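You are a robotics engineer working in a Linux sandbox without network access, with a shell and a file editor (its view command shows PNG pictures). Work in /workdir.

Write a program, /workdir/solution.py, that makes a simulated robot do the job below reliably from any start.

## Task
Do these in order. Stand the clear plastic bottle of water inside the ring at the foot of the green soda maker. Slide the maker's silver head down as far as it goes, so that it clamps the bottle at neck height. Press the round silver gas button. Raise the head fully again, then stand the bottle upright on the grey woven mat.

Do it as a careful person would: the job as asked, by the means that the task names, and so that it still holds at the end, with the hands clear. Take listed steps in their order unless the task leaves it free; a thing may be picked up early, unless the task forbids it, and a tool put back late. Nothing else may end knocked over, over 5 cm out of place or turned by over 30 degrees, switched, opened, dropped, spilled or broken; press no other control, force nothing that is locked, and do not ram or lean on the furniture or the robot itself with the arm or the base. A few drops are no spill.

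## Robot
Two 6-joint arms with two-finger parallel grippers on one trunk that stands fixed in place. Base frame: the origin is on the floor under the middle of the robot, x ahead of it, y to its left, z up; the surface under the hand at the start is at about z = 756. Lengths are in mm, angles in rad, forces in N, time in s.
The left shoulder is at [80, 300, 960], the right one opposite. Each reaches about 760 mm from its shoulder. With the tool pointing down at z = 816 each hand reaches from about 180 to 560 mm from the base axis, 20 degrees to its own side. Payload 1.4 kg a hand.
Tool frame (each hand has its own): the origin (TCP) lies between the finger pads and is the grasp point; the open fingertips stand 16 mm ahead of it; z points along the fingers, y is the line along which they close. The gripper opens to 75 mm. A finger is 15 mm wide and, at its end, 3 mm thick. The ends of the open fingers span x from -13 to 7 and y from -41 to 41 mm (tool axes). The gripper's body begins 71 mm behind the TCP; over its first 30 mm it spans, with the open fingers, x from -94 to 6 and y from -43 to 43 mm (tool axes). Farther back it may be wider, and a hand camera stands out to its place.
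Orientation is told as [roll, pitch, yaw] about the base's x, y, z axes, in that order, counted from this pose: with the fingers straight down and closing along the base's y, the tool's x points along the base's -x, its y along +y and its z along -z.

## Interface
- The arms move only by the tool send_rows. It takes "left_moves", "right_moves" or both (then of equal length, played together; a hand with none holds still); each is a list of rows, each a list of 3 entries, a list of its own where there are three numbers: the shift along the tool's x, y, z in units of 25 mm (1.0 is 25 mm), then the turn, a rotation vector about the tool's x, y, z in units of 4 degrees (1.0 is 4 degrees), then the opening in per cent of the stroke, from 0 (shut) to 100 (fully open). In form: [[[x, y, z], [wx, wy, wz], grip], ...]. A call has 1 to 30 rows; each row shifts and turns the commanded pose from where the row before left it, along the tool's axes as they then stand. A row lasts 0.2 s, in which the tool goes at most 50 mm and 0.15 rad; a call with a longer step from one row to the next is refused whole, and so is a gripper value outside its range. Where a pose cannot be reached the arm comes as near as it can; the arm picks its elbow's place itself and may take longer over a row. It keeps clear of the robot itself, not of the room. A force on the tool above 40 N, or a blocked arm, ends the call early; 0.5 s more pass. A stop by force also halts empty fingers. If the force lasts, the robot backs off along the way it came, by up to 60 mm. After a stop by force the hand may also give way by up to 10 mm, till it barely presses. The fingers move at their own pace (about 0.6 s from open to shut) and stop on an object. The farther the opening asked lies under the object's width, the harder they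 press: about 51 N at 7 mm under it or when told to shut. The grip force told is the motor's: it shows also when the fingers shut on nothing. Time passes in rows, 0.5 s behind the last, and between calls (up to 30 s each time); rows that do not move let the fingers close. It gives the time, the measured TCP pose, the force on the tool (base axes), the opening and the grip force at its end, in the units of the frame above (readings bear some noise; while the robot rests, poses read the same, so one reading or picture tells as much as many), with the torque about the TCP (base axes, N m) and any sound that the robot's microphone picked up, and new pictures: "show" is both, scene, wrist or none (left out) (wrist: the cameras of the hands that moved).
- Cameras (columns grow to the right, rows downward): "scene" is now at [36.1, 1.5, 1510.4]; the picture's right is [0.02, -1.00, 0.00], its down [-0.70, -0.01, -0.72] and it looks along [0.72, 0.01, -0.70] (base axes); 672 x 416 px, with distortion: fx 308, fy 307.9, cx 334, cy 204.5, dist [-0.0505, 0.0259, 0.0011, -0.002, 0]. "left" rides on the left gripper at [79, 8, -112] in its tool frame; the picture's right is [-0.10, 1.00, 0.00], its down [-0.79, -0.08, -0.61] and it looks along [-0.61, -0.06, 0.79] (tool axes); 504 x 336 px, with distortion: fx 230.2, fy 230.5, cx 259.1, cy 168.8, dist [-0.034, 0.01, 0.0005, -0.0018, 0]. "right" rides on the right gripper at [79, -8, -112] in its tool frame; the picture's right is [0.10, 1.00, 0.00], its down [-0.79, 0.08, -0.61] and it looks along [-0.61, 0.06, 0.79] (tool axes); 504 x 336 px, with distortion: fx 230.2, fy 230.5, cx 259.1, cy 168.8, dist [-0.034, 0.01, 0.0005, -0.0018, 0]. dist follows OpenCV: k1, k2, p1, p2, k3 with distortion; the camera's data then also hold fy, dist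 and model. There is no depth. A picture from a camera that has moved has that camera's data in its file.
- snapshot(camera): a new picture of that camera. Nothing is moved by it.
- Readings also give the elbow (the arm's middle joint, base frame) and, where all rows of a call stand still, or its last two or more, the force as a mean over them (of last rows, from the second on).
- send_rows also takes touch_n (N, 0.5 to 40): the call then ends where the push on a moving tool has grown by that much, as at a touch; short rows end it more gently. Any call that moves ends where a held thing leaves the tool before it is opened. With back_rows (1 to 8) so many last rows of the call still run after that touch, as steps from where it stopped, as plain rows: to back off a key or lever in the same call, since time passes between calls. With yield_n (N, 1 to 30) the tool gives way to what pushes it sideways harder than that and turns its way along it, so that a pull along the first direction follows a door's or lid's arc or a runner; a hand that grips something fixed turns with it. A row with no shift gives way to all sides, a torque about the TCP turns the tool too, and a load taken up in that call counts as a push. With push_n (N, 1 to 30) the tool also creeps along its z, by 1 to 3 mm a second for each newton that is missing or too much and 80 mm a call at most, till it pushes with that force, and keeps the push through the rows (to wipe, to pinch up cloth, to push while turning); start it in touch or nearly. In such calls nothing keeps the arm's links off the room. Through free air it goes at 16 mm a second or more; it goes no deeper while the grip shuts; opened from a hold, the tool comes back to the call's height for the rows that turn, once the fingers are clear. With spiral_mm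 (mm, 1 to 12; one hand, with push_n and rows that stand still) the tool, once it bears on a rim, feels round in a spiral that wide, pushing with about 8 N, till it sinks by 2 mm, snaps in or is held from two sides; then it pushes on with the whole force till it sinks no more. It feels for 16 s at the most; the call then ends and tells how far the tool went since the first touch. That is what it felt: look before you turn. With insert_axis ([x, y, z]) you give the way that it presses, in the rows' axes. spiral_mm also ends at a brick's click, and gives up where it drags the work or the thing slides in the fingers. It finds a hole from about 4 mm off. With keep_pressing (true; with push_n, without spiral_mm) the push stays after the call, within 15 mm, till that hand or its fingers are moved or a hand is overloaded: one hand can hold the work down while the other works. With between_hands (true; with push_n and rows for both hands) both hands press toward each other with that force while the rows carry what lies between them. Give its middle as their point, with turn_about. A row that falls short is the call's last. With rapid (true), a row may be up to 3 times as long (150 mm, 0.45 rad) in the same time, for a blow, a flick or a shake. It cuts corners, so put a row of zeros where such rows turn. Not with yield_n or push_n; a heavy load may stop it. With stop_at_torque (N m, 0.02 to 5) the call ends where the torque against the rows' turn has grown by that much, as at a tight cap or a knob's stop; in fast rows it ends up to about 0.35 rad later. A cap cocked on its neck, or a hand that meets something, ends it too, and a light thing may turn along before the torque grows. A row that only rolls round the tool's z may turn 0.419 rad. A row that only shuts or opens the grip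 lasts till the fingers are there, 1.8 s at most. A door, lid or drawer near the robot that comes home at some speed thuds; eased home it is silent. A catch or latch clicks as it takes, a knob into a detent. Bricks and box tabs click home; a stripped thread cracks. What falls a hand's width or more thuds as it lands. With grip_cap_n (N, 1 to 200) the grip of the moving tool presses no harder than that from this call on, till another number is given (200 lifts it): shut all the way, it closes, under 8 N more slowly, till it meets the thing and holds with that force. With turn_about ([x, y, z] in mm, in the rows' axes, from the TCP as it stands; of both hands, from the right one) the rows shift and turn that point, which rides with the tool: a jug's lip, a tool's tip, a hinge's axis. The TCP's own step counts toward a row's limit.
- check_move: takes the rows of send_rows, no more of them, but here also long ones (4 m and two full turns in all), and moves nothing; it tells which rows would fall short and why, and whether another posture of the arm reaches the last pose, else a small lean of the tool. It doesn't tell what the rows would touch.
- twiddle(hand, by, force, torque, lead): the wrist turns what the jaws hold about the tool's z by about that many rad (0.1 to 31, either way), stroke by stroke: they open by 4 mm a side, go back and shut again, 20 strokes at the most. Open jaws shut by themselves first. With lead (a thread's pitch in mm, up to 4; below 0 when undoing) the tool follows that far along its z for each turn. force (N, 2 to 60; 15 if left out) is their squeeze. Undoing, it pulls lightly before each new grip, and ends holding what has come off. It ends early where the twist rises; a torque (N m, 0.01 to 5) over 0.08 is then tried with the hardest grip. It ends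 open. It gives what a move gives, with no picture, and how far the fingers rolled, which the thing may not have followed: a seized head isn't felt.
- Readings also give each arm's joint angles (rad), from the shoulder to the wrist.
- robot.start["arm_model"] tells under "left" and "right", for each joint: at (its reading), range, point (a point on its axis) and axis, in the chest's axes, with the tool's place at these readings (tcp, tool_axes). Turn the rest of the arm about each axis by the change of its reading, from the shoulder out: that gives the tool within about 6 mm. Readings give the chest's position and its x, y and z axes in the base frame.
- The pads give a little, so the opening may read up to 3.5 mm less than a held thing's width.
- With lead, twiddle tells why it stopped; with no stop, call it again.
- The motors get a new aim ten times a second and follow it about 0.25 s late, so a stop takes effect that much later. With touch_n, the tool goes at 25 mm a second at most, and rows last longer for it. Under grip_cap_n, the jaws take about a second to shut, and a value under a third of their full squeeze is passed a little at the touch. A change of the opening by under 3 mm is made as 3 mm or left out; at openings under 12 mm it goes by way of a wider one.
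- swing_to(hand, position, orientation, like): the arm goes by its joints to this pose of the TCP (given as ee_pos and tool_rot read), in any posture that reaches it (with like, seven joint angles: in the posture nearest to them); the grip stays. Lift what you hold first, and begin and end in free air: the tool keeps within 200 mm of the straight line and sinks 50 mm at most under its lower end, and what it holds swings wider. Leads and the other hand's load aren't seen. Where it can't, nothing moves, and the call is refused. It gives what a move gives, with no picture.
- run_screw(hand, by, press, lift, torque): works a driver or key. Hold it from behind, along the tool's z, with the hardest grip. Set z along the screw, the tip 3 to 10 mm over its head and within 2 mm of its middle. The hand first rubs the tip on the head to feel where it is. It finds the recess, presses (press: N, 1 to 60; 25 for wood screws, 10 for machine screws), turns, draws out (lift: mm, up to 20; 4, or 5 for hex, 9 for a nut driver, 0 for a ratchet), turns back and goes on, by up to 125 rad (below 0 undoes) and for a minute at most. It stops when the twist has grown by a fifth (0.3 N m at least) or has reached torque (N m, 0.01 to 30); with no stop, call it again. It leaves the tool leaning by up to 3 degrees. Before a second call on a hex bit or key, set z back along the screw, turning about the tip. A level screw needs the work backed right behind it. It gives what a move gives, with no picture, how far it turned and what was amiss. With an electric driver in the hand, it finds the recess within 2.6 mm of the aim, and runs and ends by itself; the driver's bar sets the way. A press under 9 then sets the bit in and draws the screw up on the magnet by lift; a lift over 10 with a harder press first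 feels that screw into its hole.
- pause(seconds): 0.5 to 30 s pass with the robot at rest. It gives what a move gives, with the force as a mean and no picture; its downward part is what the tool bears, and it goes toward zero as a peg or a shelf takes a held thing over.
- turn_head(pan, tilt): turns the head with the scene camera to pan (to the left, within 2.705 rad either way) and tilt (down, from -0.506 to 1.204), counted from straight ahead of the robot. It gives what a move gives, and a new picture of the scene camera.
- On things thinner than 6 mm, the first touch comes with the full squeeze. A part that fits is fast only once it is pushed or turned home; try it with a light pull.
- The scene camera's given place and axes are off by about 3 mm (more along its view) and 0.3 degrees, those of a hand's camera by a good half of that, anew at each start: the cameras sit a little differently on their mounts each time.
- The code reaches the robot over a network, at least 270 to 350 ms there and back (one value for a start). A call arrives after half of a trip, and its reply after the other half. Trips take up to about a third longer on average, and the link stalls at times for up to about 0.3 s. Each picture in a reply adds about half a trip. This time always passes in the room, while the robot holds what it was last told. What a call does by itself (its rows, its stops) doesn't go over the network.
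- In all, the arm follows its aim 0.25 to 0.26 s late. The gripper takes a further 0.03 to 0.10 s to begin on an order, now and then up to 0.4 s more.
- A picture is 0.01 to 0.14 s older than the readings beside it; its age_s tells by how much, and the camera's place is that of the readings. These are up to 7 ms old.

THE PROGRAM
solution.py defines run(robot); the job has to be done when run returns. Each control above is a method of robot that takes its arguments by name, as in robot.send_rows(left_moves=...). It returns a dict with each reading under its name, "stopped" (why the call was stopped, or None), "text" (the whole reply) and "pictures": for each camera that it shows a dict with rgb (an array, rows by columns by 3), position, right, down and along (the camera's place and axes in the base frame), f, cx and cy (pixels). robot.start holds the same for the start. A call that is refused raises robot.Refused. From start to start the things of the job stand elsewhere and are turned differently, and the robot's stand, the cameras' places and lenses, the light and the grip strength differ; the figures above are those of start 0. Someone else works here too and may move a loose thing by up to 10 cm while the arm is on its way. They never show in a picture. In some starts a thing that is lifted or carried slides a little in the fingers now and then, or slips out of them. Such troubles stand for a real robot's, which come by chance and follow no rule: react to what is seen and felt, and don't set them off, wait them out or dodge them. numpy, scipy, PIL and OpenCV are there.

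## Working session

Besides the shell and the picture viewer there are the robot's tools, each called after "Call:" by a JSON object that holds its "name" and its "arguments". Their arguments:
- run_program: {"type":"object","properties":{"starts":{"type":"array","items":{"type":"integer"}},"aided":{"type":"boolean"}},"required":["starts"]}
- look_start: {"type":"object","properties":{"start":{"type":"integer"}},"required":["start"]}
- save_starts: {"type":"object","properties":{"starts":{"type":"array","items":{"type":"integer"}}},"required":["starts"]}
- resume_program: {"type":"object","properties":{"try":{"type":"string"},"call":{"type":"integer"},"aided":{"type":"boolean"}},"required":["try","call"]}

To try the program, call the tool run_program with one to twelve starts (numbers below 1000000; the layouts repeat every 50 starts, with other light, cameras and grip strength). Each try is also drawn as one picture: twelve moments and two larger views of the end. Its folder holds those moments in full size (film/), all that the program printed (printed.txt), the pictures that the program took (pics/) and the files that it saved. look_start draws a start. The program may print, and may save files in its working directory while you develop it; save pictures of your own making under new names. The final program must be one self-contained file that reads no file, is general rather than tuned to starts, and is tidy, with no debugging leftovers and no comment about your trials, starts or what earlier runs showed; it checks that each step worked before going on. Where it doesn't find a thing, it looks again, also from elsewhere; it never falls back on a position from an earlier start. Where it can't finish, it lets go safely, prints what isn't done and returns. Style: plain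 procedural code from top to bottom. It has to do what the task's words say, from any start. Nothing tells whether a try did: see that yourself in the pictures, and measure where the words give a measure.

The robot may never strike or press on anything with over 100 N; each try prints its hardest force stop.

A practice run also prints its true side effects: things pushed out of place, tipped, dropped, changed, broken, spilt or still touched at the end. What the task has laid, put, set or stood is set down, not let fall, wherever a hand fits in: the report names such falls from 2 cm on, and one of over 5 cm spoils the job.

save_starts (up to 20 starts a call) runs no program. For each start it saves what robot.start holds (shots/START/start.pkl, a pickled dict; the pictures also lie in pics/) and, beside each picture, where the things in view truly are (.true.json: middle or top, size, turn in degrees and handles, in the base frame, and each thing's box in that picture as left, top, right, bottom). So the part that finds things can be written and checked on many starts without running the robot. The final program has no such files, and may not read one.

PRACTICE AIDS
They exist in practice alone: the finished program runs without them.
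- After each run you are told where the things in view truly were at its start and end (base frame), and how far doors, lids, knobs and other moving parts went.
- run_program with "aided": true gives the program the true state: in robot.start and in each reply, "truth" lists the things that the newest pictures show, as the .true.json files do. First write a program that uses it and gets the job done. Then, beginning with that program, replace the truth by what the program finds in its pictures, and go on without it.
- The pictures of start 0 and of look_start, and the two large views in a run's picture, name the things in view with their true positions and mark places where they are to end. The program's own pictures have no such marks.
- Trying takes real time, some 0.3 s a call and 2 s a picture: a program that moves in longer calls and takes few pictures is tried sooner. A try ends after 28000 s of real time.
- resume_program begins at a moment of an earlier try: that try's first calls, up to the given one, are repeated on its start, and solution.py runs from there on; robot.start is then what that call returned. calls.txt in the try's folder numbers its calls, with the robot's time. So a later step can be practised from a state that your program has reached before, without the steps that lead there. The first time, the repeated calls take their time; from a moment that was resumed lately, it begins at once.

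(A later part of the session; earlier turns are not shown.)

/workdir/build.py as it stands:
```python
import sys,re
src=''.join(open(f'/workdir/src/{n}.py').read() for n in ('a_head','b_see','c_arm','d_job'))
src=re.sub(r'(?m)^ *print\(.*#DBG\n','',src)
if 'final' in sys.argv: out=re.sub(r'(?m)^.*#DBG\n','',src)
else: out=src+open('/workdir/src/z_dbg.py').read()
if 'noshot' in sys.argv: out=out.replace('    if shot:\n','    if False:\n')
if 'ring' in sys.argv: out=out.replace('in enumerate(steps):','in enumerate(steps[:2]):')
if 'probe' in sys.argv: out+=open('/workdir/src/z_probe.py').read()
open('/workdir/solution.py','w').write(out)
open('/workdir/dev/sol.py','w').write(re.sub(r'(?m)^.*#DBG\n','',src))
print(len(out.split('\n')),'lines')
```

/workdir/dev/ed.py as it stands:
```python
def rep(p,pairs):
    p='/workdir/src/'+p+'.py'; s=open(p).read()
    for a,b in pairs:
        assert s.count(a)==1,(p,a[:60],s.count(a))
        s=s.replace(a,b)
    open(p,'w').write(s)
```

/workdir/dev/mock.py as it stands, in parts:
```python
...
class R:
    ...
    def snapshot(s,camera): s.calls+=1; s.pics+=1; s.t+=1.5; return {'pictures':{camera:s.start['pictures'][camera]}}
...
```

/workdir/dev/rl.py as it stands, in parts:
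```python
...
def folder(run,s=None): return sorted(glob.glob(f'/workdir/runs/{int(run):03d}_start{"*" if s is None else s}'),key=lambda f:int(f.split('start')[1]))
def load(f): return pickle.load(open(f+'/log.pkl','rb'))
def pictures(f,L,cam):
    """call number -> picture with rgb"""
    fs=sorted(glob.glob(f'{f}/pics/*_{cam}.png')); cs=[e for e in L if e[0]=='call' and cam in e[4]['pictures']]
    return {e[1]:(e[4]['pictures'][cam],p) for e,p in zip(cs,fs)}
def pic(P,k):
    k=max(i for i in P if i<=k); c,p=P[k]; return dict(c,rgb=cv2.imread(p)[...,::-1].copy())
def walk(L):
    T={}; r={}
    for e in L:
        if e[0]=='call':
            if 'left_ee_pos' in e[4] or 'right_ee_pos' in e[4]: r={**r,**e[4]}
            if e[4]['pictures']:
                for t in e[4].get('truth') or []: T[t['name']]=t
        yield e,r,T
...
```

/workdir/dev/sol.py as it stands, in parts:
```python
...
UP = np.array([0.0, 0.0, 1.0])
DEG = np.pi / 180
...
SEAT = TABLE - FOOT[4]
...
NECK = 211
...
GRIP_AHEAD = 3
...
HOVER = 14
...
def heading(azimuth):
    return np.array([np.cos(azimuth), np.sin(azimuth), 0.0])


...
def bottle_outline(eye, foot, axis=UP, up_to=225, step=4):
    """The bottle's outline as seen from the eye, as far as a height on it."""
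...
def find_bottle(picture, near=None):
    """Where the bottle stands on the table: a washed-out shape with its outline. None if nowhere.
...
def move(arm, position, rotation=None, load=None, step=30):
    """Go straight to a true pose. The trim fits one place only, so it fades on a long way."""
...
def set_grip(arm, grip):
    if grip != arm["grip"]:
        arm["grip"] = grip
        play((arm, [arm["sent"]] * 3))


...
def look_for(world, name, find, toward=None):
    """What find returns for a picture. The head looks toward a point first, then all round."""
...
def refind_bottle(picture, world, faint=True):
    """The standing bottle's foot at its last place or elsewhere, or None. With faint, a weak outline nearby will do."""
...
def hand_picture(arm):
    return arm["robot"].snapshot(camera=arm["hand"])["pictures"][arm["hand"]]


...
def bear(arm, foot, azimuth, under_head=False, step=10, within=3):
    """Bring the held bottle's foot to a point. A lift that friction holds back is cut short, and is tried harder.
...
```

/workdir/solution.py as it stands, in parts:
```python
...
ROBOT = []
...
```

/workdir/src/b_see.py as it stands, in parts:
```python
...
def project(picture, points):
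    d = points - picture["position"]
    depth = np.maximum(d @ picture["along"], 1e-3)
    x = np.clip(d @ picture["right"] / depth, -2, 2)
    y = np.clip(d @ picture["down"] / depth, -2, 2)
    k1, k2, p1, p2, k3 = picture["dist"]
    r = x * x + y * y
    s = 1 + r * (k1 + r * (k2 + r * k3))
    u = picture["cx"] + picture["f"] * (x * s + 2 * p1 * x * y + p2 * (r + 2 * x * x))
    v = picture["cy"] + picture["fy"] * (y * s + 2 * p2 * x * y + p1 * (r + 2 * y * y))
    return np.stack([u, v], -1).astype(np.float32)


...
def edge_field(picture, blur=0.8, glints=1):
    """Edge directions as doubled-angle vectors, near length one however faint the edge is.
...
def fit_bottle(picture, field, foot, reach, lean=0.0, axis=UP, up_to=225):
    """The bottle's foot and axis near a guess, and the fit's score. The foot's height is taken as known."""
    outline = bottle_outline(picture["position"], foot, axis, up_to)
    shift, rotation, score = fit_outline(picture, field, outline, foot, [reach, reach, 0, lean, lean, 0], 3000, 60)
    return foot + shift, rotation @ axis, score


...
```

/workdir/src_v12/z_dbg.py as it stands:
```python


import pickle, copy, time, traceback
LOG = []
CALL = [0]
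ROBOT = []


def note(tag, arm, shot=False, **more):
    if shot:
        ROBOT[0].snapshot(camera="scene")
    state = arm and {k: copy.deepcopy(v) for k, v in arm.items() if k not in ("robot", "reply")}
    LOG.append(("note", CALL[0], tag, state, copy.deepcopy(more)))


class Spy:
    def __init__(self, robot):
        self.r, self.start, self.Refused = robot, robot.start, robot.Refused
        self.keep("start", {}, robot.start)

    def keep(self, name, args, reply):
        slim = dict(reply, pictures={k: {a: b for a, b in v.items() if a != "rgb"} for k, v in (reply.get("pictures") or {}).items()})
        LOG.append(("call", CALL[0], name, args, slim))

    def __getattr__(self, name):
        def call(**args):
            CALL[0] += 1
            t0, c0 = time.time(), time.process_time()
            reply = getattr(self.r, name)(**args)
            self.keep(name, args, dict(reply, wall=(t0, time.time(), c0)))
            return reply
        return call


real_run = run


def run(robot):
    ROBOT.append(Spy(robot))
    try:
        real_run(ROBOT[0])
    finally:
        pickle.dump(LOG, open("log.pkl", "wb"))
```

```bash
cd /workdir/dev; python scan.py 43; python rl.py 43 870031 sight,plan,trouble,bottle,taken,hold,spot,down,step,mat,maker 100 240 | cut -c1-200;  python rl.py 43 870031 play 118 132 | cut -c1-200
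```

```text
760015 r3 F12 24c 15c 36c
770016 r4 F15 24c 15c 33c 28:stop[the held thing left th] 28:TROUBLE[stopped in row 7 (right hand):]
780019 r5 F10 24c 15c 33c
790020 r4 F12 15c 15c 24c
800021 r4 F15 12c 15c 21c
810022 r4 F15 21c 15c 30c 48:sight0.33/0.00
820024 r4 F14 12c 15c 18c
830025 r4 F13 12c 15c 18c 22:sight0.27/0.27
840026 r4 F14 18c 15c 27c
850028 r4 F17 15c 15c 24c 28:stop[the held thing left th] 28:TROUBLE[stopped in row 10 (right hand)]
860030 r4 F16 12c 15c 21c
870031 r4 F11 21c 15c 30c 128:stop[the held thing left th] 128:TROUBLE[the bottle has left the finger] 151:sightFAIL0.24/0.19 153:sightFAIL0.24/0.19 155:sightFAIL0.24/0.19 155:TROUBLE[the hand's camera can't confir] 174:sightFAIL0.20/0.10 176:sightFAIL0.19/0.04 178:sightFAIL0.20/0.07 178:TROUBLE[the hand's camera can't confir] 199:sightFAIL0.21/0.17 201:sightFAIL0.20/0.17 203:sightFAIL0.20/0.17 203:TROUBLE[the hand's camera can't confir] 219:sight0.31/0.00 222:sightFAIL0.17/0.05 224:sightFAIL0.16/0.04 226:sightFAIL0.17/0.04 226:TROUBLE[the hand's camera can't confir]
107 239s maker maker=[ 517.3 -121.4]/0.1/0 score=0.53 drop=-0.04
107 239s step name=stand the bottle on the mat
112 250s maker maker=[ 517.2 -121.3]/-0.1/0 score=0.54 drop=0.55
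113 252s bottle foot=[ 520.3 -120.8  776.5] score=0.50
113 252s plan L [ 325.  577. 1307.] cost=2.44 rest=[]
116 260s bottle foot=[ 520.2 -120.8  776.5] score=0.51
118 263s sight L [507. -12. 988.] sh [-6. -3.  6.] tn [0.6 0.3 0.2] score=0.46 bscore=0 ok=True
119 263s bottle foot=[ 520.1 -120.7  776.5] score=0.50
121 267s sight L [523. -97. 988.] sh [-1. -4.  4.] tn [-0.1 -0.  -1.9] score=0.31 bscore=0.43 ok=True
123 272s taken L [ 520. -119.  987.]
127 278s hold L [ 518. -100. 1005.] slid=[ 2.  -0.5  3.1] turned=[ 1.  -0.3  0. ] score=0.46
128 282s trouble text=the bottle has left the fingers
136 297s step name=stand the bottle on the mat
139 302s maker maker=[ 517.3 -121.1]/0.1/0 score=0.56 drop=0.05
140 304s bottle foot=[516.4 -92.6 776.5] score=0.23
140 304s plan L [ 327.  572. 1305.] cost=2.11 rest=[]
143 313s sight L [ 419.  -30. 1126.] sh [-6. -4.  3.] tn [-2.  -1.   0.6] score=0.46 bscore=0 ok=True
143 313s plan L [ 419.  -30. 1126.] cost=1.90 rest=[]
146 320s bottle foot=None score=0.27
148 324s sight L [506.  20. 987.] sh [-5. -4.  3.] tn [-0.7 -0.1  0.2] score=0.43 bscore=0 ok=True
149 324s bottle foot=None score=0.26
151 328s sight L [ 517.  -60. 1003.] sh [-2.  3. 16.] tn [0.8 0.7 1.7] score=0.24 bscore=0.19 ok=False
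153 331s sight L [ 517.  -60. 1003.] sh [-2.  3. 16.] tn [0.8 0.8 1.6] score=0.24 bscore=0.19 ok=False
155 333s sight L [ 518.  -57. 1001.] sh [-0.  6. 14.] tn [0.9 0.8 1.3] score=0.24 bscore=0.19 ok=False
155 333s trouble text=the hand's camera can't confirm where the hand is
159 343s step name=stand the bottle on the mat
162 348s maker maker=[ 517.1 -121.4]/0.0/0 score=0.57 drop=0.13
163 350s bottle foot=[481.3 -90.3 776.5] score=0.26
163 350s plan L [ 328.  576. 1303.] cost=2.04 rest=[]
166 358s sight L [ 422.  -36. 1129.] sh [-1. -6.  3.] tn [-3.1 -1.1  0.6] score=0.49 bscore=0 ok=True
166 358s plan L [ 422.  -36. 1129.] cost=1.65 rest=[]
169 364s bottle foot=None score=0.27
171 368s sight L [468.  27. 981.] sh [ 8.  0. -3.] tn [-1.9 -2.4 -2.4] score=0.41 bscore=0 ok=True
172 368s bottle foot=None score=0.26
174 372s sight L [457. -70. 991.] sh [-13.  -5.  -0.] tn [-0.6  0.7 -0.9] score=0.20 bscore=0.10 ok=False
176 374s sight L [465. -60. 989.] sh [-5.  6. -2.] tn [-0.7  0.5 -1.8] score=0.19 bscore=0.04 ok=False
178 377s sight L [457. -69. 991.] sh [-13.  -4.  -1.] tn [-0.9  0.6 -1.3] score=0.20 bscore=0.07 ok=False
178 377s trouble text=the hand's camera can't confirm where the hand is
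182 387s step name=stand the bottle on the mat
185 392s maker maker=[ 517.4 -121.2]/0.1/0 score=0.56 drop=-0.10
186 394s bottle foot=[482.4 -90.7 776.5] score=0.26
186 394s plan L [ 329.  577. 1302.] cost=2.48 rest=[]
189 402s sight L [ 424.  -36. 1130.] sh [-0. -7.  3.] tn [-2.6 -1.3  0.8] score=0.48 bscore=0 ok=True
189 402s plan L [ 424.  -36. 1130.] cost=2.49 rest=[]
192 408s bottle foot=None score=0.05
194 412s sight L [361. -70. 981.] sh [-7.  5. -3.] tn [-1.4 -1.2 -0.5] score=0.43 bscore=0 ok=True
196 414s sight L [365. -80. 984.] sh [-10.   6.  -8.] tn [-1.5 -1.9 -1. ] score=0.40 bscore=0 ok=True
197 414s bottle foot=None score=0.19
199 418s sight L [455. -88. 990.] sh [-12.   6.  -8.] tn [-1.  -1.4 -2.2] score=0.21 bscore=0.17 ok=False
201 421s sight L [453. -89. 989.] sh [-14.   6.  -8.] tn [-0.9 -1.4 -2.1] score=0.20 bscore=0.17 ok=False
203 423s sight L [453. -88. 989.] sh [-14.   7.  -9.] tn [-1.2 -0.9 -2.1] score=0.20 bscore=0.17 ok=False
203 423s trouble text=the hand's camera can't confirm where the hand is
207 434s step name=stand the bottle on the mat
210 439s maker maker=[ 517.  -121.5]/0.1/0 score=0.57 drop=-0.25
211 441s bottle foot=[514.8 -93.  776.5] score=0.25
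211 441s plan L [ 330.  578. 1301.] cost=3.12 rest=[]
214 449s sight L [ 422.  -35. 1128.] sh [-1. -6.  3.] tn [-3.2 -1.   0.4] score=0.49 bscore=0 ok=True
214 449s plan L [ 422.  -35. 1128.] cost=2.98 rest=[]
217 455s bottle foot=None score=0.14
219 458s sight L [397. -86. 986.] sh [-4.  2. -1.] tn [-0.9 -1.4 -0.2] score=0.31 bscore=0 ok=True
220 458s bottle foot=None score=0.18
222 463s sight L [ 484. -115.  985.] sh [ -7. -16.  -6.] tn [-1.6 -1.7  0.3] score=0.17 bscore=0.05 ok=False
224 465s sight L [ 488. -101.  990.] sh [-3. -2. -1.] tn [-0.7 -1.2 -0.5] score=0.16 bscore=0.04 ok=False
226 467s sight L [ 487. -104.  988.] sh [-5. -5. -4.] tn [-1.6 -2.1  0.3] score=0.17 bscore=0.04 ok=False
226 467s trouble text=the hand's camera can't confirm where the hand is
120 267s play L [518. -96. 990.] dp [0.  0.1 2.5] dR [ 0.  -0.2 -0.1] ld0.0 F [-7.4, 4.8, 1.5] w 74.9 
122 270s play L [ 521. -119.  989.] dp [ 0.6 -1.2  1.2] dR [-0.1 -0.1  0.3] ld0.0 F [6.7, -2.4, -2.8] w 74.9 
123 272s play L [ 520. -119.  987.] dp [ 0.1 -1.1 -0.2] dR [-0.   0.2 -0.2] ld0.0 F [0.3, 0.1, 0.9] w 43.6 
124 275s play L [ 518. -100. 1002.] dp [-0.6 -0.4 -6. ] dR [-0.1  0.7 -1. ] ld6.2 F [1.8, -1.6, -6.4] w 43.6 
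125 277s play L [ 518. -100. 1003.] dp [-0.3 -0.2 -4.9] dR [-0.1  0.6 -0.5] ld6.2 F [1.5, -1.0, -7.1] w 43.6 
126 278s play L [ 518. -100. 1005.] dp [-0.5 -0.1 -2.8] dR [ 0.   0.1 -0.3] ld6.2 F [-0.3, -0.3, -7.7] w 43.6 
128 282s play L [ 514.  -54. 1056.] dp [ 1.4 -0.3 48. ] dR [-0.  -4.9  7.7] ld6.2 F [-1.0, -0.2, -0.2] w 0.0 stopped in row 7 (left hand): the held t
129 283s play L [ 514.  -54. 1056.] dp [-0.1  0.   0.1] dR [-0. -0.  0.] ld0.0 F [-0.1, 0.5, -0.1] w 0.0 
130 285s play L [ 514.  -54. 1056.] dp [0.  0.1 0.1] dR [-0. -0.  0.] ld0.0 F [-0.3, 0.2, 1.4] w 74.9 
131 287s play L [ 511.  -14. 1053.] dp [ 0.7  0.1 -2.6] dR [-0.2  0.2 -0.3] ld0.0 F [4.4, -2.7, -1.0] w 74.9 
```

```bash
cd /workdir/dev; cat > z70.py <<'E'
from rl import *
f=folder(43,870031)[0]; L=load(f); P=pictures(f,L,'scene'); H=pictures(f,L,'left'); out=[]
M=[e[4]['maker'] for e in L if e[0]=='note' and e[2]=='maker'][-1]
row=[]
for k in (113,140,163):
    p=pic(P,k); u,v=sol.project(p,M['seat']+UP*130).astype(int)
    row.append(cv2.resize(p['rgb'][v-85:v+85,u-63:u+63],(504,680),interpolation=cv2.INTER_CUBIC))
out=np.vstack([np.hstack(row),np.hstack([pic(H,k)['rgb'] for k in (121,148,151)])])
cv2.imwrite('../v/a.png',out[...,::-1])
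E
python z70.py
```

```text
(no output)
```

View /workdir/v/a.png

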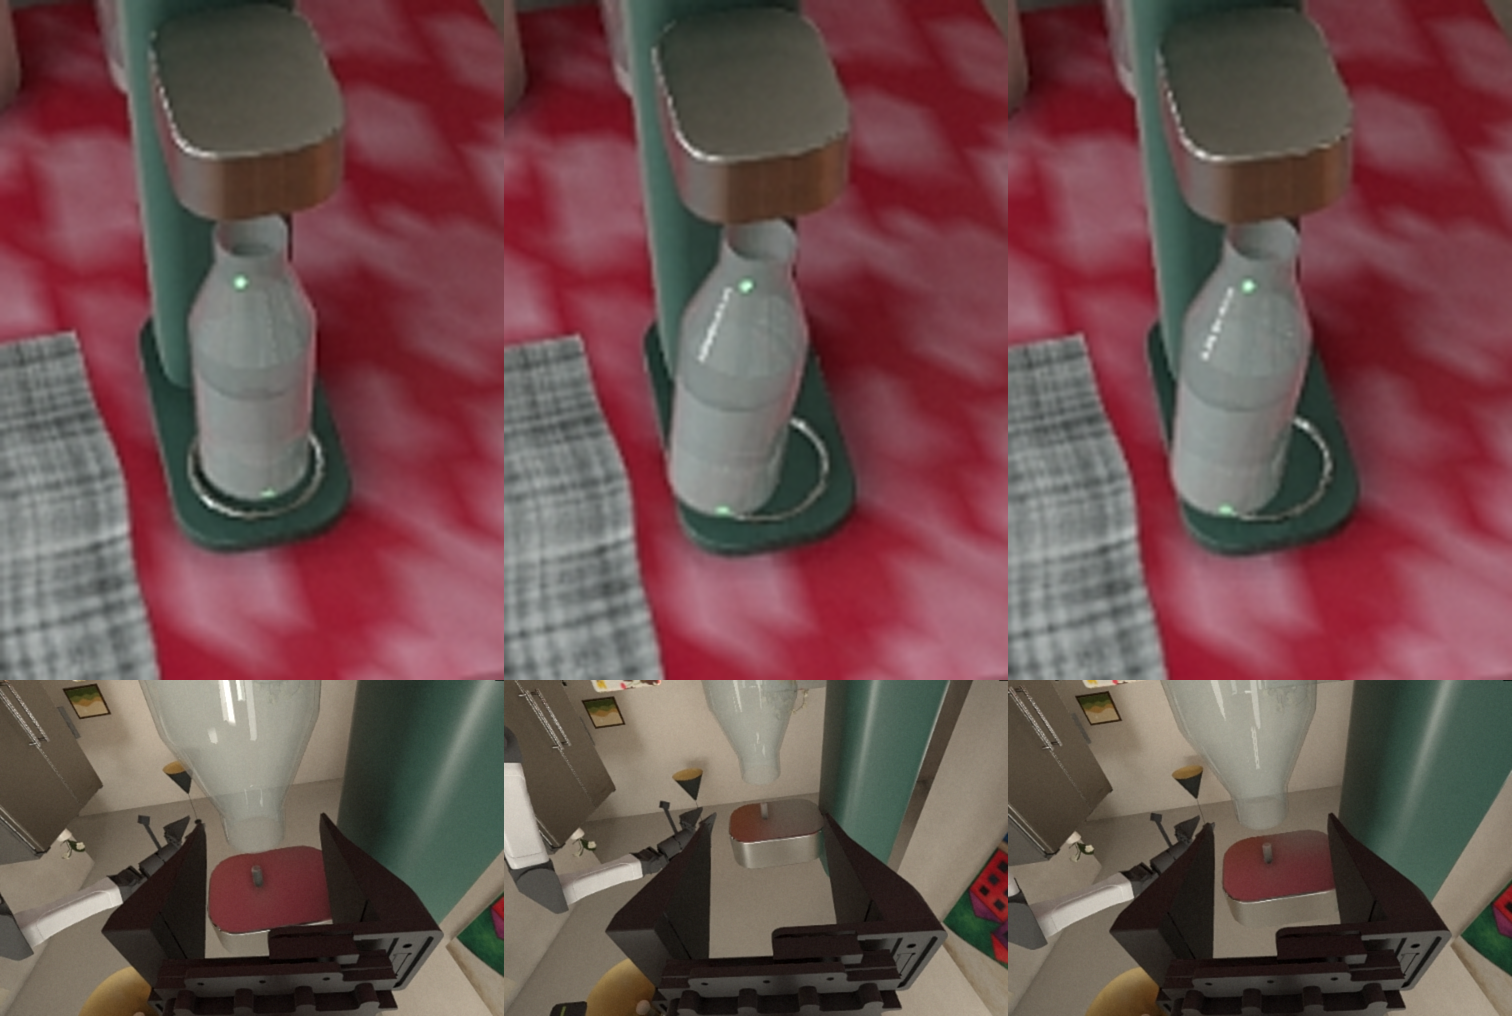

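```bash
cd /workdir/dev; cat > z71.py <<'E'
import os
from rl import *
R=[]
for run in (36,38,40,41,42,43):
    for f in folder(run):
        L=load(f); last=None; rise=0; P=pictures(f,L,'scene')
        for e,r,T in walk(L):
            if e[0]!='note': continue
            _,k,tag,a,m=e
            if tag=='eye': rise=-m['shift'][2]
            if tag in('maker','ring','seated'): last=m['maker']
            if tag=='bottle':
                p=pic(P,k); p['position']=p['position']+UP*rise
                foot,axis,sc=sol.fit_bottle(p,sol.edge_field(p),last['seat']+UP*4,18,0.08)
                t=np.arccos(axis[2])/DEG
                R.append((m['score'],sc,t,m['foot'] is not None and np.linalg.norm(m['foot']-last['seat'])<12))
                if (sc>max(0.28,m['score']+0.03) and t>2) or '870031' in f: print(f.split('/')[-1],k,'upright %.2f tilted %.2f'%(m['score'],sc),foot-last['seat'],axis[:2]/DEG,'neck',(foot+211*axis-last['seat'])[:2])
R=np.array(R); np.set_printoptions(precision=2)
I=R[R[:,3]>0]; O=R[R[:,3]==0]
print('in ring',len(I),'gain',np.percentile(I[:,1]-I[:,0],[0,5,50,95,100]),'tilt',np.percentile(I[:,2],[50,95,100]),'upright',np.percentile(I[:,0],[0,5,50]))
print('other',len(O),np.percentile(O[:,1],[50,90,95,100]))
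E
time python z71.py
```

```text
036_start90479 117 upright 0.23 tilted 0.57 [-18.5 -20.    4. ] [5.1 5.7] neck [0.3 1.1]
036_start90479 127 upright 0.22 tilted 0.57 [-18.4 -20.    4. ] [5.  5.8] neck [0.1 1.2]
036_start90479 132 upright 0.22 tilted 0.57 [-18.4 -20.1   4. ] [5.1 5.8] neck [0.3 1.2]
036_start104467 20 upright 0.26 tilted 0.35 [ -9.  -42.4   4. ] [-11.6   3.7] neck [-51.7 -28.9]
041_start560017 20 upright 0.24 tilted 0.33 [-10.1 -43.6   4. ] [-8.3  8.5] neck [-40.7 -12.3]
041_start580018 141 upright 0.44 tilted 0.49 [-19.6   7.7   4. ] [ 4.  -1.4] neck [-4.7  2.4]
042_start560017 20 upright 0.25 tilted 0.32 [ -3.  -37.4   4. ] [-12.7   3.1] neck [-49.8 -26. ]
042_start660067 20 upright 0.26 tilted 0.32 [ -9.8 -41.5   4. ] [-11.5   4.1] neck [-52.1 -26.3]
043_start870031 11 upright 0.58 tilted 0.25 [-20.1   2.7   4. ] [ 2.7 -0.2] neck [-10.    2.1]
043_start870031 17 upright 0.58 tilted 0.26 [-20.1   3.5   4. ] [ 2.9 -0.4] neck [-9.4  1.8]
043_start870031 20 upright 0.58 tilted 0.25 [-20.    4.1   4. ] [ 2.9 -0.6] neck [-9.2  1.8]
043_start870031 113 upright 0.50 tilted 0.50 [0.6 1.  4. ] [-0.3  0.1] neck [-0.5  1.3]
043_start870031 116 upright 0.51 tilted 0.51 [0.6 1.3 4. ] [-0.2 -0. ] neck [-0.3  1.2]
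043_start870031 119 upright 0.50 tilted 0.51 [0.4 1.1 4. ] [-0.2  0.1] neck [-0.2  1.3]
043_start870031 140 upright 0.23 tilted 0.45 [-6.8 29.8  4. ] [ 2. -8.] neck [0.6 0.3]
043_start870031 146 upright 0.27 tilted 0.46 [-6.7 29.8  4. ] [ 2. -8.] neck [0.6 0.4]
043_start870031 149 upright 0.26 tilted 0.46 [-6.8 29.7  4. ] [ 2. -8.] neck [0.6 0.3]
043_start870031 163 upright 0.26 tilted 0.45 [-6.5 30.1  4. ] [ 2. -8.] neck [1.  0.7]
043_start870031 169 upright 0.27 tilted 0.46 [-6.5 30.1  4. ] [ 2.1 -8. ] neck [1.1 0.7]
043_start870031 172 upright 0.26 tilted 0.45 [-6.5 30.1  4. ] [ 2.1 -8. ] neck [1.1 0.7]
043_start870031 186 upright 0.26 tilted 0.46 [-6.9 29.9  4. ] [ 2.1 -8.1] neck [0.7 0.3]
043_start870031 192 upright 0.05 tilted 0.14 [ 1.4 24.1  4. ] [-0.1 -6.4] neck [0.9 0.4]
043_start870031 197 upright 0.19 tilted 0.37 [ 4.7 23.   4. ] [-2.  -5.7] neck [-2.5  1.8]
043_start870031 211 upright 0.25 tilted 0.45 [-6.4 30.3  4. ] [ 2. -8.] neck [1.1 0.7]
043_start870031 217 upright 0.14 tilted 0.17 [-7.2 29.2  4. ] [2.5 1.1] neck [ 2.  33.3]
043_start870031 220 upright 0.18 tilted 0.31 [24.4 14.2  4. ] [-8.  -2.9] neck [-5.1  3.6]
in ring 153 gain [0.   0.   0.01 0.03 0.34] tilt [0.47 1.45 7.71] upright [0.23 0.44 0.49]
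other 317 [0.24 0.27 0.31 0.57]
real	0m42.251s
user	1m16.722s
sys	0m7.145s
```

```bash
cd /workdir; cp -r src src_v13; cd dev; cat > e7.py <<'E'
from ed import rep
rep('a_head',[('HEAD_TRAVEL = 58\n','HEAD_TRAVEL = 58\nRING_HEIGHT = 8\n')])
rep('d_job',[
('''    """The standing bottle's foot at its last place or elsewhere, or None. With faint, a weak outline nearby will do."""
''','''    """The standing bottle's foot and axis: at its last place, tilted on the ring's rim, or elsewhere.
    None if nowhere. With faint, a weak outline near the last place will do."""
'''),
('''    foot = foot if score > 0.33 else find_bottle(picture)
''','''    *tilted, tilted_score = fit_bottle(picture, field, maker["seat"] + UP * RING_HEIGHT / 2, 18, 0.08)
    if tilted_score > max(0.38, score + 0.1) and tilted[1][2] < np.cos(3 * DEG):
        note("tilted", None, foot=tilted[0], axis=tilted[1], score=tilted_score, upright=score)  #DBG
        return tilted
    foot = foot if score > 0.33 else find_bottle(picture)
'''),
('''score=score)  #DBG
    return foot
''','''score=score)  #DBG
    return None if foot is None else (foot, UP)
'''),
('''    world["bottle"] = look_for(world, "the bottle", lambda picture: refind_bottle(picture, world), seat)
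''','''    world["bottle"], world["axis"] = look_for(world, "the bottle", lambda picture: refind_bottle(picture, world), seat)
'''),
('def fit_hand(arm, picture, field, maker, foot, reach,','def fit_hand(arm, picture, field, maker, bottle, reach,'),
('''    outlines += [] if foot is None else [bottle_outline(view["position"], foot, step=2)]
''','''    outlines += [] if bottle is None else [bottle_outline(view["position"], *bottle, step=2)]
'''),
('''def sight(arm, picture, maker, foot=None):
    """Correct the hand's true place from how its camera sees the maker and the standing bottle.
''','''def sight(arm, picture, maker, bottle=None):
    """Correct the hand's true place from how its camera sees the maker and a standing bottle (its foot and axis).
'''),
('if arm["sighted"] or foot is not None else searches:','if arm["sighted"] or bottle else searches:'),
('edge_field(picture, blur, 9), maker, foot, *search)','edge_field(picture, blur, 9), maker, bottle, *search)'),
('''    if foot is not None:
        guess, bottle_score = fit_hand(guess, picture, edge_field(picture, 1.3, 5), None, foot, 3, 0, 2000)
''','''    if bottle:
        guess, bottle_score = fit_hand(guess, picture, edge_field(picture, 1.3, 5), None, bottle, 3, 0, 2000)
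'''),
('maker=maker, foot=foot, ok=','maker=maker, foot=bottle and bottle[0], ok='),
('def home_in(arm, position, rotation, within, maker, foot=None):','def home_in(arm, position, rotation, within, maker, bottle=None):'),
('if sight(arm, hand_picture(arm), maker, foot) and','if sight(arm, hand_picture(arm), maker, bottle) and'),
('''    in_maker = foot[2] == SEAT
    blind''','''    in_maker = foot[2] >= SEAT
    blind'''),
('''    maker, foot = world["maker"], world["bottle"]
    in_maker = foot[2] == SEAT
''','''    maker, foot, axis = world["maker"], world["bottle"], world["axis"]
    in_maker, bottle = foot[2] >= SEAT, (foot, axis)
'''),
('    neck = foot + UP * NECK - GRIP_AHEAD','    neck = foot + axis * NECK - GRIP_AHEAD'),
('((stand_off, 14, None if in_maker else foot), (close_up, 8, foot)):','((stand_off, 14, None if in_maker else bottle), (close_up, 8, bottle)):'),
('''        if now is not None and np.linalg.norm(now - foot) > 10:
''','''        if now and np.linalg.norm(now[0] + now[1] * NECK - neck) > 10 + GRIP_AHEAD:
'''),
('    dip = -np.arcsin(rotation[2, 2])\n    arm["hold"]','    dip = -np.arcsin(axis @ rotation[:, 2])\n    arm["hold"]'),
('''    if foot[2] != SEAT:
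        return [(0, foot)]''','''    if foot[2] < SEAT:
        return [(0, foot)]'''),
('''    if world["bottle"][2] != SEAT:
''','''    if foot[2] < SEAT:
'''),
('''    if foot[2] == SEAT:
        lift_out''','''    if foot[2] >= SEAT:
        lift_out'''),
])
E
python e7.py; cd ..; python build.py noshot; awk 'length>120' dev/sol.py; grep -n "SEAT" dev/sol.py; cat src/z_probe.py; cat runs/043_start870031/calls.txt | sed -n 125,140p | cut -c1-150
```

```text
1336 lines
30:SEAT = TABLE - FOOT[4]
249:        seat = np.r_[(picture["position"] + front + 50 * heading(bearing))[:2], SEAT]
635:    return np.r_[point[:2], SEAT if np.linalg.norm(from_foot(maker, point)) < FOOT[3] else TABLE]
849:    in_maker = foot[2] >= SEAT
868:    in_maker, bottle = foot[2] >= SEAT, (foot, axis)
925:    if foot[2] < SEAT:
989:    z = SEAT + BOTTLE[0][1] * np.linalg.norm(axis[:2]) if seated else foot[2]
992:    if score < 0.25 or (faint and standing_at(maker, foot)[2] == SEAT):
1025:                bear(arm, np.r_[world["bottle"][:2], SEAT + HOVER], azimuth, True, 5)
1030:                touch_down(arm, world["bottle"], azimuth, world["bottle"][2] == SEAT)
1069:    if foot[2] < SEAT:
1085:        hanging = held_bottle(arm)[0][2] - SEAT - 5
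1102:    above = np.r_[top[:2], SEAT + HEAD[5] + 40]
1156:    lookout = np.r_[(position - 125 * heading(azimuth))[:2], SEAT + NECK], looking
1232:    if foot[2] >= SEAT:


real_hover = hover_over


class Enough(Exception):
    pass


def hover_over(arm, world, offset, azimuth, within):
    real_hover(arm, world, offset, azimuth, within)
    if within > 2:
        return
    def truth():
        T = {t["name"]: t for t in ROBOT[0].snapshot(camera="scene")["truth"]}
        return np.array(T["soda bottle"]["centre"]), np.array(T["soda maker head"]["centre"]), T["soda bottle"]
    b0, h0, t = truth()
    print("hover", arm["hand"], "az %.0f hd %.1f lean %.1f nudges %d" % (azimuth / DEG, arm["hold"]["dip"] / DEG, arm["hold"]["lean"] / DEG, arm["hold"]["nudges"]), t["tilt"], t["foot_top_z"], h0)
    for k in range(1, 8):
        move(arm, *holding_pose(arm, world["maker"]["seat"] + 4 * k * heading(azimuth) + UP * HOVER, azimuth, True), BOTTLE_WEIGHT, 10)
        b, h, t = truth()
        gone, moved = (b - b0) @ heading(azimuth), (h - h0) @ heading(azimuth)
        if moved > 1.5:
            break
    print("margin %.0f (gone %.0f, moved %.0f, z %.0f)" % (gone - moved, gone, moved, t["foot_top_z"][0]))
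    raise Enough


plain_run = run


def run(robot):
    with contextlib.suppress(Enough):
        plain_run(robot)
125 276.7 s send_rows
126 278.5 s send_rows
127 278.8 s snapshot
128 281.9 s send_rows
129 283.1 s send_rows
130 285.2 s send_rows
131 286.9 s send_rows
132 288.0 s swing_to
133 290.3 s send_rows
134 291.9 s send_rows
135 294.9 s send_rows
136 296.6 s swing_to
137 298.1 s turn_head
138 299.9 s turn_head
139 301.9 s turn_head
140 304.2 s turn_head
```

```bash
cd /workdir/dev; cat > e8.py <<'E'
from ed import rep
rep('d_job',[
('''    neck = foot + axis * NECK - GRIP_AHEAD * heading(azimuth)
    stand_off, close_up = (neck - back * heading(azimuth) for back in (110 if in_maker else 70, 22))
''','''    neck = foot + axis * NECK
    grasp, close_up, stand_off = (neck - (GRIP_AHEAD + back) * heading(azimuth)
                                  for back in (0, 22, 110 if in_maker else 70))
'''),
('> 10 + GRIP_AHEAD:','> 10:'),
('    move(arm, neck, rotation, step=8)\n','    move(arm, grasp, rotation, step=8)\n'),
('''    world["bottle"] = foot
    return score''','''    world.update(bottle=foot, axis=axis)
    return score'''),
])
E
python e8.py; cd ..; cat > src/z_drop.py <<'E'


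real_lift_out, real_hover = lift_out, hover_over
DROPS = {"in": 1, "out": 1}
DRNG = np.random.default_rng()


def drop(arm, maker, azimuth, which):
    DROPS[which] -= 1
    d, a = DRNG.uniform(12, 42), DRNG.uniform(-0.6, 0.6)
    bear(arm, maker["seat"] - d * heading(azimuth + a) + UP * HOVER, azimuth, True)
    set_grip(arm, 100)
    T = {t["name"]: t for t in ROBOT[0].snapshot(camera="scene")["truth"]}
    b = T.get("soda bottle")
    print("dropped", which, "%.0f mm %.0f deg" % (d, a / DEG), b and (b["centre"], b["tilt"], b["foot_top_z"]))
    raise RuntimeError("emulated slip")


def hover_over(arm, world, offset, azimuth, within):
    if within == 2 and DROPS["in"]:
        drop(arm, world["maker"], azimuth, "in")
    real_hover(arm, world, offset, azimuth, within)


def lift_out(arm, maker, gate, azimuth):
    if DROPS["out"] and not DROPS["in"]:
        drop(arm, maker, azimuth, "out")
    real_lift_out(arm, maker, gate, azimuth)


def lower_head(arms, world):
    pass


press_button = raise_head = lower_head
E
sed -i "s|^open('/workdir/solution.py'|if 'drop' in sys.argv: out+=open('/workdir/src/z_drop.py').read()\n&|" build.py; python build.py noshot drop; awk 'length>120' dev/sol.py; cd dev; python mock.py 31 17 | tail
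```

```text
1372 lines
31 [ 512. -120.] 130c 41p 264s R1.6 T40 R0.0/60/12 R0.0/45/12 R2.1/55/-1 H1/-55/35 L2.8 T-90 in162 surve:bot=8 bottl:q=-3 
17 [412. 313.] 129c 41p 264s L6.4 T0 L0.0/-15/12 L0.0/0/12 L2.0/-10/5 H1/80/35 L8.1 T-10 in113 bottl:q=-74 bottl:-dip=-18 bottl:q=0 bottl:-dip=-10 
```

Call:
{"name": "run_program", "arguments": {"starts": [0,1,3,9,11,36,42,167], "aided": true}}

```text
start 0: the program ran to its end; ended at 313 s after 169 calls; force stops 0; side effects: none; picture: runs/044_start0/film.png
truly, at the start (base frame, mm): soda bottle middle [468.0, -289.0, 869.0], turned 89.0 degrees; soda maker bottle seat top [512.0, -70.0, 777.0], turned -90.0 degrees; soda maker head middle [525.0, -70.0, 1084.0], slid to 0.8 (shut 0.0, open 58.0); soda maker gas button middle [630.0, -70.0, 1151.0], slid to -0.0 (shut 0.0, open 3.0); woven table mat middle [505.0, 260.0, 758.0], its own corners [[665.0, 502.0, 758.0], [334.0, 488.0, 760.0], [351.0, 27.0, 758.0], [682.0, 41.0, 759.0]], 100% lying open; soda maker middle [565.0, -70.0, 952.0], turned -90.0 degrees
truly, at the end (base frame, mm): soda bottle middle [493.0, 284.0, 870.0], turned 150.0 degrees; soda maker bottle seat top [512.0, -70.0, 777.0], turned -90.0 degrees; soda maker head middle [525.0, -70.0, 1084.0], slid to 0.6 (shut 0.0, open 58.0); soda maker gas button middle [630.0, -70.0, 1151.0], slid to -0.0 (shut 0.0, open 3.0); woven table mat middle [506.0, 260.0, 758.0], its own corners [[666.0, 502.0, 758.0], [334.0, 488.0, 760.0], [351.0, 27.0, 758.0], [682.0, 41.0, 759.0]], 100% lying open
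truly, parts that move: soda maker head slides from 0 (shut) to 58 (open) mm: 0.8 at the start, 0.6 to 0.8 on the way, 0.6 at the end; soda maker gas button slides from 0 (shut) to 3 (open) mm: -0 at the start, -0 to -0 on the way, -0 at the end
dropped in 23 mm -0 deg ([505.0, -79.0, 893.0], 7, [774.0, 1011.0])
Trouble, trying to stand the bottle in the ring: emulated slip
dropped out 24 mm 25 deg ([504.0, -61.0, 893.0], 7, [775.0, 1011.0])
Trouble, trying to stand the bottle on the mat: emulated slip
Done: the water is fizzed and the bottle stands on the mat.

start 1: the program ran to its end; ended at 338 s after 187 calls; force stops 0; side effects: none; picture: runs/044_start1/film.png
truly, at the start (base frame, mm): soda bottle middle [464.0, -247.0, 869.0], turned -9.0 degrees; soda maker bottle seat top [512.0, -120.0, 777.0], turned -90.0 degrees; soda maker head middle [525.0, -120.0, 1084.0], slid to 0.8 (shut 0.0, open 58.0); soda maker gas button middle [630.0, -120.0, 1151.0], slid to -0.0 (shut 0.0, open 3.0); woven table mat middle [505.0, 210.0, 758.0], its own corners [[665.0, 452.0, 758.0], [334.0, 438.0, 760.0], [351.0, -23.0, 758.0], [682.0, -9.0, 759.0]], 100% lying open; soda maker middle [565.0, -120.0, 952.0], turned -90.0 degrees
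truly, at the end (base frame, mm): soda bottle middle [483.0, 229.0, 870.0], turned 39.0 degrees; soda maker bottle seat top [512.0, -120.0, 777.0], turned -90.0 degrees; soda maker head middle [525.0, -120.0, 1084.0], slid to 0.6 (shut 0.0, open 58.0); soda maker gas button middle [630.0, -120.0, 1151.0], slid to -0.0 (shut 0.0, open 3.0); woven table mat middle [505.0, 210.0, 758.0], its own corners [[665.0, 452.0, 758.0], [334.0, 438.0, 760.0], [351.0, -23.0, 758.0], [682.0, -9.0, 759.0]], 100% lying open
truly, parts that move: soda maker head slides from 0 (shut) to 58 (open) mm: 0.8 at the start, 0.6 to 0.8 on the way, 0.6 at the end; soda maker gas button slides from 0 (shut) to 3 (open) mm: -0 at the start, -0 to -0 on the way, -0 at the end
dropped in 21 mm 23 deg ([510.0, -129.0, 892.0], 6, [776.0, 1009.0])
Trouble, trying to stand the bottle in the ring: emulated slip
dropped out 37 mm -34 deg ([525.0, -83.0, 895.0], 0, [782.0, 1007.0])
Trouble, trying to stand the bottle on the mat: emulated slip
Done: the water is fizzed and the bottle stands on the mat.

start 3: the program ran to its end; ended at 343 s after 192 calls; force stops 0; side effects: none; picture: runs/044_start3/film.png
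truly, at the start (base frame, mm): soda bottle middle [501.0, -236.0, 869.0], turned -40.0 degrees; soda maker bottle seat top [562.0, -20.0, 777.0], turned -90.0 degrees; soda maker head middle [575.0, -20.0, 1084.0], slid to 0.8 (shut 0.0, open 58.0); soda maker gas button middle [680.0, -20.0, 1151.0], slid to -0.0 (shut 0.0, open 3.0); woven table mat middle [555.0, 310.0, 758.0], its own corners [[715.0, 552.0, 758.0], [384.0, 538.0, 760.0], [401.0, 77.0, 758.0], [732.0, 91.0, 759.0]], 100% lying open; soda maker middle [615.0, -20.0, 952.0], turned -90.0 degrees
truly, at the end (base frame, mm): soda bottle middle [536.0, 312.0, 870.0], turned 29.0 degrees; soda maker bottle seat top [562.0, -20.0, 777.0], turned -90.0 degrees; soda maker head middle [575.0, -20.0, 1084.0], slid to 0.5 (shut 0.0, open 58.0); soda maker gas button middle [680.0, -20.0, 1151.0], slid to -0.0 (shut 0.0, open 3.0); woven table mat middle [555.0, 310.0, 758.0], its own corners [[715.0, 552.0, 758.0], [384.0, 538.0, 760.0], [401.0, 77.0, 758.0], [732.0, 91.0, 759.0]], 100% lying open
truly, parts that move: soda maker head slides from 0 (shut) to 58 (open) mm: 0.8 at the start, 0.5 to 0.8 on the way, 0.5 at the end; soda maker gas button slides from 0 (shut) to 3 (open) mm: -0 at the start, -0 to -0 on the way, -0 at the end
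dropped in 35 mm 18 deg ([560.0, -37.0, 894.0], 10, [775.0, 1013.0])
Trouble, trying to stand the bottle in the ring: emulated slip
dropped out 22 mm -11 deg ([561.0, -16.0, 892.0], 4, [775.0, 1008.0])
Trouble, trying to stand the bottle on the mat: emulated slip
Done: the water is fizzed and the bottle stands on the mat.

start 9: the program ran to its end; ended at 314 s after 178 calls; force stops 0; side effects: none; picture: runs/044_start9/film.png
truly, at the start (base frame, mm): soda bottle middle [450.0, -309.0, 869.0], turned 179.0 degrees; soda maker bottle seat top [562.0, -70.0, 777.0], turned -90.0 degrees; soda maker head middle [575.0, -70.0, 1084.0], slid to 0.8 (shut 0.0, open 58.0); soda maker gas button middle [680.0, -70.0, 1151.0], slid to -0.0 (shut 0.0, open 3.0); woven table mat middle [555.0, 260.0, 758.0], its own corners [[715.0, 502.0, 758.0], [384.0, 488.0, 760.0], [401.0, 27.0, 758.0], [732.0, 41.0, 759.0]], 100% lying open
truly, at the end (base frame, mm): soda bottle middle [517.0, 267.0, 870.0], turned -109.0 degrees; soda maker bottle seat top [562.0, -71.0, 777.0], turned -90.0 degrees; soda maker head middle [575.0, -71.0, 1084.0], slid to 0.6 (shut 0.0, open 58.0); soda maker gas button middle [680.0, -70.0, 1151.0], slid to -0.0 (shut 0.0, open 3.0); woven table mat middle [555.0, 260.0, 758.0], its own corners [[715.0, 502.0, 758.0], [384.0, 488.0, 760.0], [401.0, 27.0, 758.0], [732.0, 41.0, 759.0]], 100% lying open
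truly, parts that move: soda maker head slides from 0 (shut) to 58 (open) mm: 0.8 at the start, 0.6 to 0.8 on the way, 0.6 at the end; soda maker gas button slides from 0 (shut) to 3 (open) mm: -0 at the start, -0 to -0 on the way, -0 at the end
dropped in 32 mm -6 deg ([554.0, -82.0, 893.0], 8, [774.0, 1012.0])
Trouble, trying to stand the bottle in the ring: emulated slip
dropped out 28 mm -32 deg ([568.0, -58.0, 893.0], 8, [774.0, 1012.0])
Trouble, trying to stand the bottle on the mat: emulated slip
Done: the water is fizzed and the bottle stands on the mat.

start 11: the program ran to its end; ended at 214 s after 81 calls; force stops 0; side effects: soda bottle tipped; spilled 321 ml or g; soda bottle was dropped, not set down; something was spilt; soda bottle was let fall 84 cm into its place; picture: runs/044_start11/film.png
truly, at the start (base frame, mm): soda bottle middle [528.0, -300.0, 869.0], turned 173.0 degrees; soda maker bottle seat top [562.0, -120.0, 777.0], turned -90.0 degrees; soda maker head middle [575.0, -120.0, 1084.0], slid to 0.8 (shut 0.0, open 58.0); soda maker gas button middle [680.0, -120.0, 1151.0], slid to -0.0 (shut 0.0, open 3.0); woven table mat middle [555.0, 210.0, 758.0], its own corners [[715.0, 452.0, 758.0], [384.0, 438.0, 760.0], [401.0, -23.0, 758.0], [732.0, -9.0, 759.0]], 100% lying open
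truly, at the end (base frame, mm): soda maker bottle seat top [562.0, -120.0, 777.0], turned -90.0 degrees; soda maker head middle [575.0, -120.0, 1084.0], slid to 0.8 (shut 0.0, open 58.0); woven table mat middle [555.0, 210.0, 758.0], its own corners [[715.0, 452.0, 758.0], [384.0, 438.0, 760.0], [401.0, -23.0, 758.0], [732.0, -9.0, 759.0]], 100% lying open
truly, parts that move: soda maker head slides from 0 (shut) to 58 (open) mm: 0.8 at the start, 0.8 to 0.8 on the way, 0.8 at the end; soda maker gas button slides from 0 (shut) to 3 (open) mm: -0 at the start, -0 to -0 on the way, -0 at the end
dropped in 39 mm -30 deg ([182.0, -248.0, 46.0], 90, [-10.0, 101.0])
Trouble, trying to stand the bottle in the ring: emulated slip
Trouble, trying to stand the bottle in the ring: the bottle is nowhere in sight
Trouble, trying to stand the bottle in the ring: the bottle is nowhere in sight
Trouble, trying to stand the bottle in the ring: the bottle is nowhere in sight
Trouble, trying to stand the bottle in the ring: the bottle is nowhere in sight
Not done: stand the bottle in the ring; slide the head down; press the gas button; raise the head; stand the bottle on the mat

start 36: the program ran to its end; ended at 239 s after 126 calls; force stops 0; side effects: none; picture: runs/044_start36/film.png
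truly, at the start (base frame, mm): soda bottle middle [425.0, -369.0, 869.0], turned 96.0 degrees; soda maker bottle seat top [512.0, -120.0, 777.0], turned -90.0 degrees; soda maker head middle [525.0, -120.0, 1084.0], slid to 0.8 (shut 0.0, open 58.0); soda maker gas button middle [630.0, -120.0, 1151.0], slid to -0.0 (shut 0.0, open 3.0); woven table mat middle [505.0, 210.0, 758.0], its own corners [[665.0, 452.0, 758.0], [334.0, 438.0, 760.0], [351.0, -23.0, 758.0], [682.0, -9.0, 759.0]], 100% lying open; soda maker middle [565.0, -120.0, 952.0], turned -90.0 degrees
truly, at the end (base frame, mm): soda bottle middle [468.0, -164.0, 894.0], turned 127.0 degrees; soda maker head middle [524.0, -121.0, 1084.0], slid to 0.6 (shut 0.0, open 58.0); soda maker gas button middle [630.0, -120.0, 1151.0], slid to -0.0 (shut 0.0, open 3.0); woven table mat middle [505.0, 210.0, 758.0], its own corners [[665.0, 452.0, 758.0], [334.0, 438.0, 760.0], [351.0, -23.0, 758.0], [682.0, -9.0, 759.0]], 100% lying open
truly, parts that move: soda maker head slides from 0 (shut) to 58 (open) mm: 0.8 at the start, 0.6 to 0.8 on the way, 0.6 at the end; soda maker gas button slides from 0 (shut) to 3 (open) mm: -0 at the start, -0 to -0 on the way, -0 at the end
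dropped in 31 mm 2 deg ([468.0, -162.0, 894.0], 11, [775.0, 1013.0])
Trouble, trying to stand the bottle in the ring: emulated slip
Trouble, trying to stand the bottle in the ring: the hand's camera can't confirm where the hand is
Trouble, trying to stand the bottle in the ring: the hand's camera can't confirm where the hand is
Trouble, trying to stand the bottle in the ring: the hand's camera can't confirm where the hand is
Trouble, trying to stand the bottle in the ring: the hand's camera can't confirm where the hand is
Not done: stand the bottle in the ring; slide the head down; press the gas button; raise the head; stand the bottle on the mat

start 42: the program ran to its end; ended at 317 s after 169 calls; force stops 0; side effects: none; picture: runs/044_start42/film.png
truly, at the start (base frame, mm): soda bottle middle [369.0, -261.0, 869.0], turned -128.0 degrees; soda maker bottle seat top [512.0, -20.0, 777.0], turned -90.0 degrees; soda maker head middle [525.0, -20.0, 1084.0], slid to 0.8 (shut 0.0, open 58.0); soda maker gas button middle [630.0, -20.0, 1151.0], slid to -0.0 (shut 0.0, open 3.0); woven table mat middle [505.0, 310.0, 758.0], its own corners [[665.0, 552.0, 758.0], [334.0, 538.0, 760.0], [351.0, 77.0, 758.0], [682.0, 91.0, 759.0]], 100% lying open; soda maker middle [565.0, -20.0, 952.0], turned -90.0 degrees; flowered dining chair middle [775.0, -312.0, 492.0], turned -180.0 degrees
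truly, at the end (base frame, mm): soda bottle middle [487.0, 307.0, 870.0], turned -51.0 degrees; soda maker bottle seat top [512.0, -21.0, 777.0], turned -90.0 degrees; soda maker head middle [525.0, -21.0, 1084.0], slid to 0.6 (shut 0.0, open 58.0); soda maker gas button middle [630.0, -20.0, 1151.0], slid to -0.0 (shut 0.0, open 3.0); woven table mat middle [506.0, 309.0, 758.0], its own corners [[666.0, 552.0, 758.0], [334.0, 537.0, 760.0], [351.0, 77.0, 758.0], [683.0, 91.0, 759.0]], 100% lying open
truly, parts that move: soda maker head slides from 0 (shut) to 58 (open) mm: 0.8 at the start, 0.6 to 0.8 on the way, 0.6 at the end; soda maker gas button slides from 0 (shut) to 3 (open) mm: -0 at the start, -0 to -0 on the way, -0 at the end
dropped in 26 mm 7 deg ([506.0, -31.0, 893.0], 7, [775.0, 1010.0])
Trouble, trying to stand the bottle in the ring: emulated slip
dropped out 25 mm -6 deg ([510.0, -14.0, 892.0], 5, [775.0, 1009.0])
Trouble, trying to stand the bottle on the mat: emulated slip
Done: the water is fizzed and the bottle stands on the mat.

start 167: the program ran to its end; ended at 475 s after 245 calls; force stops 0; side effects: soda bottle tipped; spilled 238 ml or g; soda bottle was dropped, not set down; something was spilt; soda bottle was let fall 9 cm into its place; picture: runs/044_start167/film.png
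truly, at the start (base frame, mm): soda bottle middle [448.0, 69.0, 869.0], turned -93.0 degrees; soda maker bottle seat top [412.0, 313.0, 777.0], turned -45.0 degrees; soda maker head middle [421.0, 322.0, 1084.0], slid to 0.8 (shut 0.0, open 58.0); soda maker gas button middle [495.0, 396.0, 1151.0], slid to -0.0 (shut 0.0, open 3.0); woven table mat middle [174.0, 541.0, 758.0], its own corners [[116.0, 825.0, 758.0], [-109.0, 581.0, 760.0], [229.0, 267.0, 758.0], [453.0, 511.0, 759.0]], 100% lying open; soda maker middle [449.0, 350.0, 952.0], turned -45.0 degrees
truly, at the end (base frame, mm): soda bottle middle [249.0, 467.0, 797.0], turned -135.0 degrees; soda maker bottle seat top [450.0, 275.0, 777.0], turned -29.0 degrees; soda maker head middle [456.0, 287.0, 1084.0], slid to 0.7 (shut 0.0, open 58.0); soda maker gas button middle [506.0, 379.0, 1151.0], slid to -0.0 (shut 0.0, open 3.0); woven table mat middle [174.0, 540.0, 758.0], its own corners [[116.0, 825.0, 758.0], [-109.0, 581.0, 758.0], [229.0, 266.0, 758.0], [454.0, 510.0, 759.0]], 100% lying open; soda maker middle [475.0, 322.0, 952.0], turned -29.0 degrees
truly, parts that move: soda maker head slides from 0 (shut) to 58 (open) mm: 0.8 at the start, 0.6 to 0.8 on the way, 0.7 at the end; soda maker gas button slides from 0 (shut) to 3 (open) mm: -0 at the start, -0 to -0 on the way, -0 at the end
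dropped in 22 mm -33 deg ([406.0, 316.0, 892.0], 5, [776.0, 1009.0])
Trouble, trying to stand the bottle in the ring: emulated slip
dropped out 39 mm -32 deg ([249.0, 467.0, 797.0], 90, [757.0, 837.0])
Trouble, trying to stand the bottle on the mat: emulated slip
Trouble, trying to stand the bottle on the mat: the hand's camera can't confirm where the hand is
Trouble, trying to stand the bottle on the mat: the hand's camera can't confirm where the hand is
Trouble, trying to stand the bottle on the mat: the hand's camera can't confirm where the hand is
Trouble, trying to stand the bottle on the mat: the hand's camera can't confirm where the hand is
Not done: stand the bottle on the mat
```

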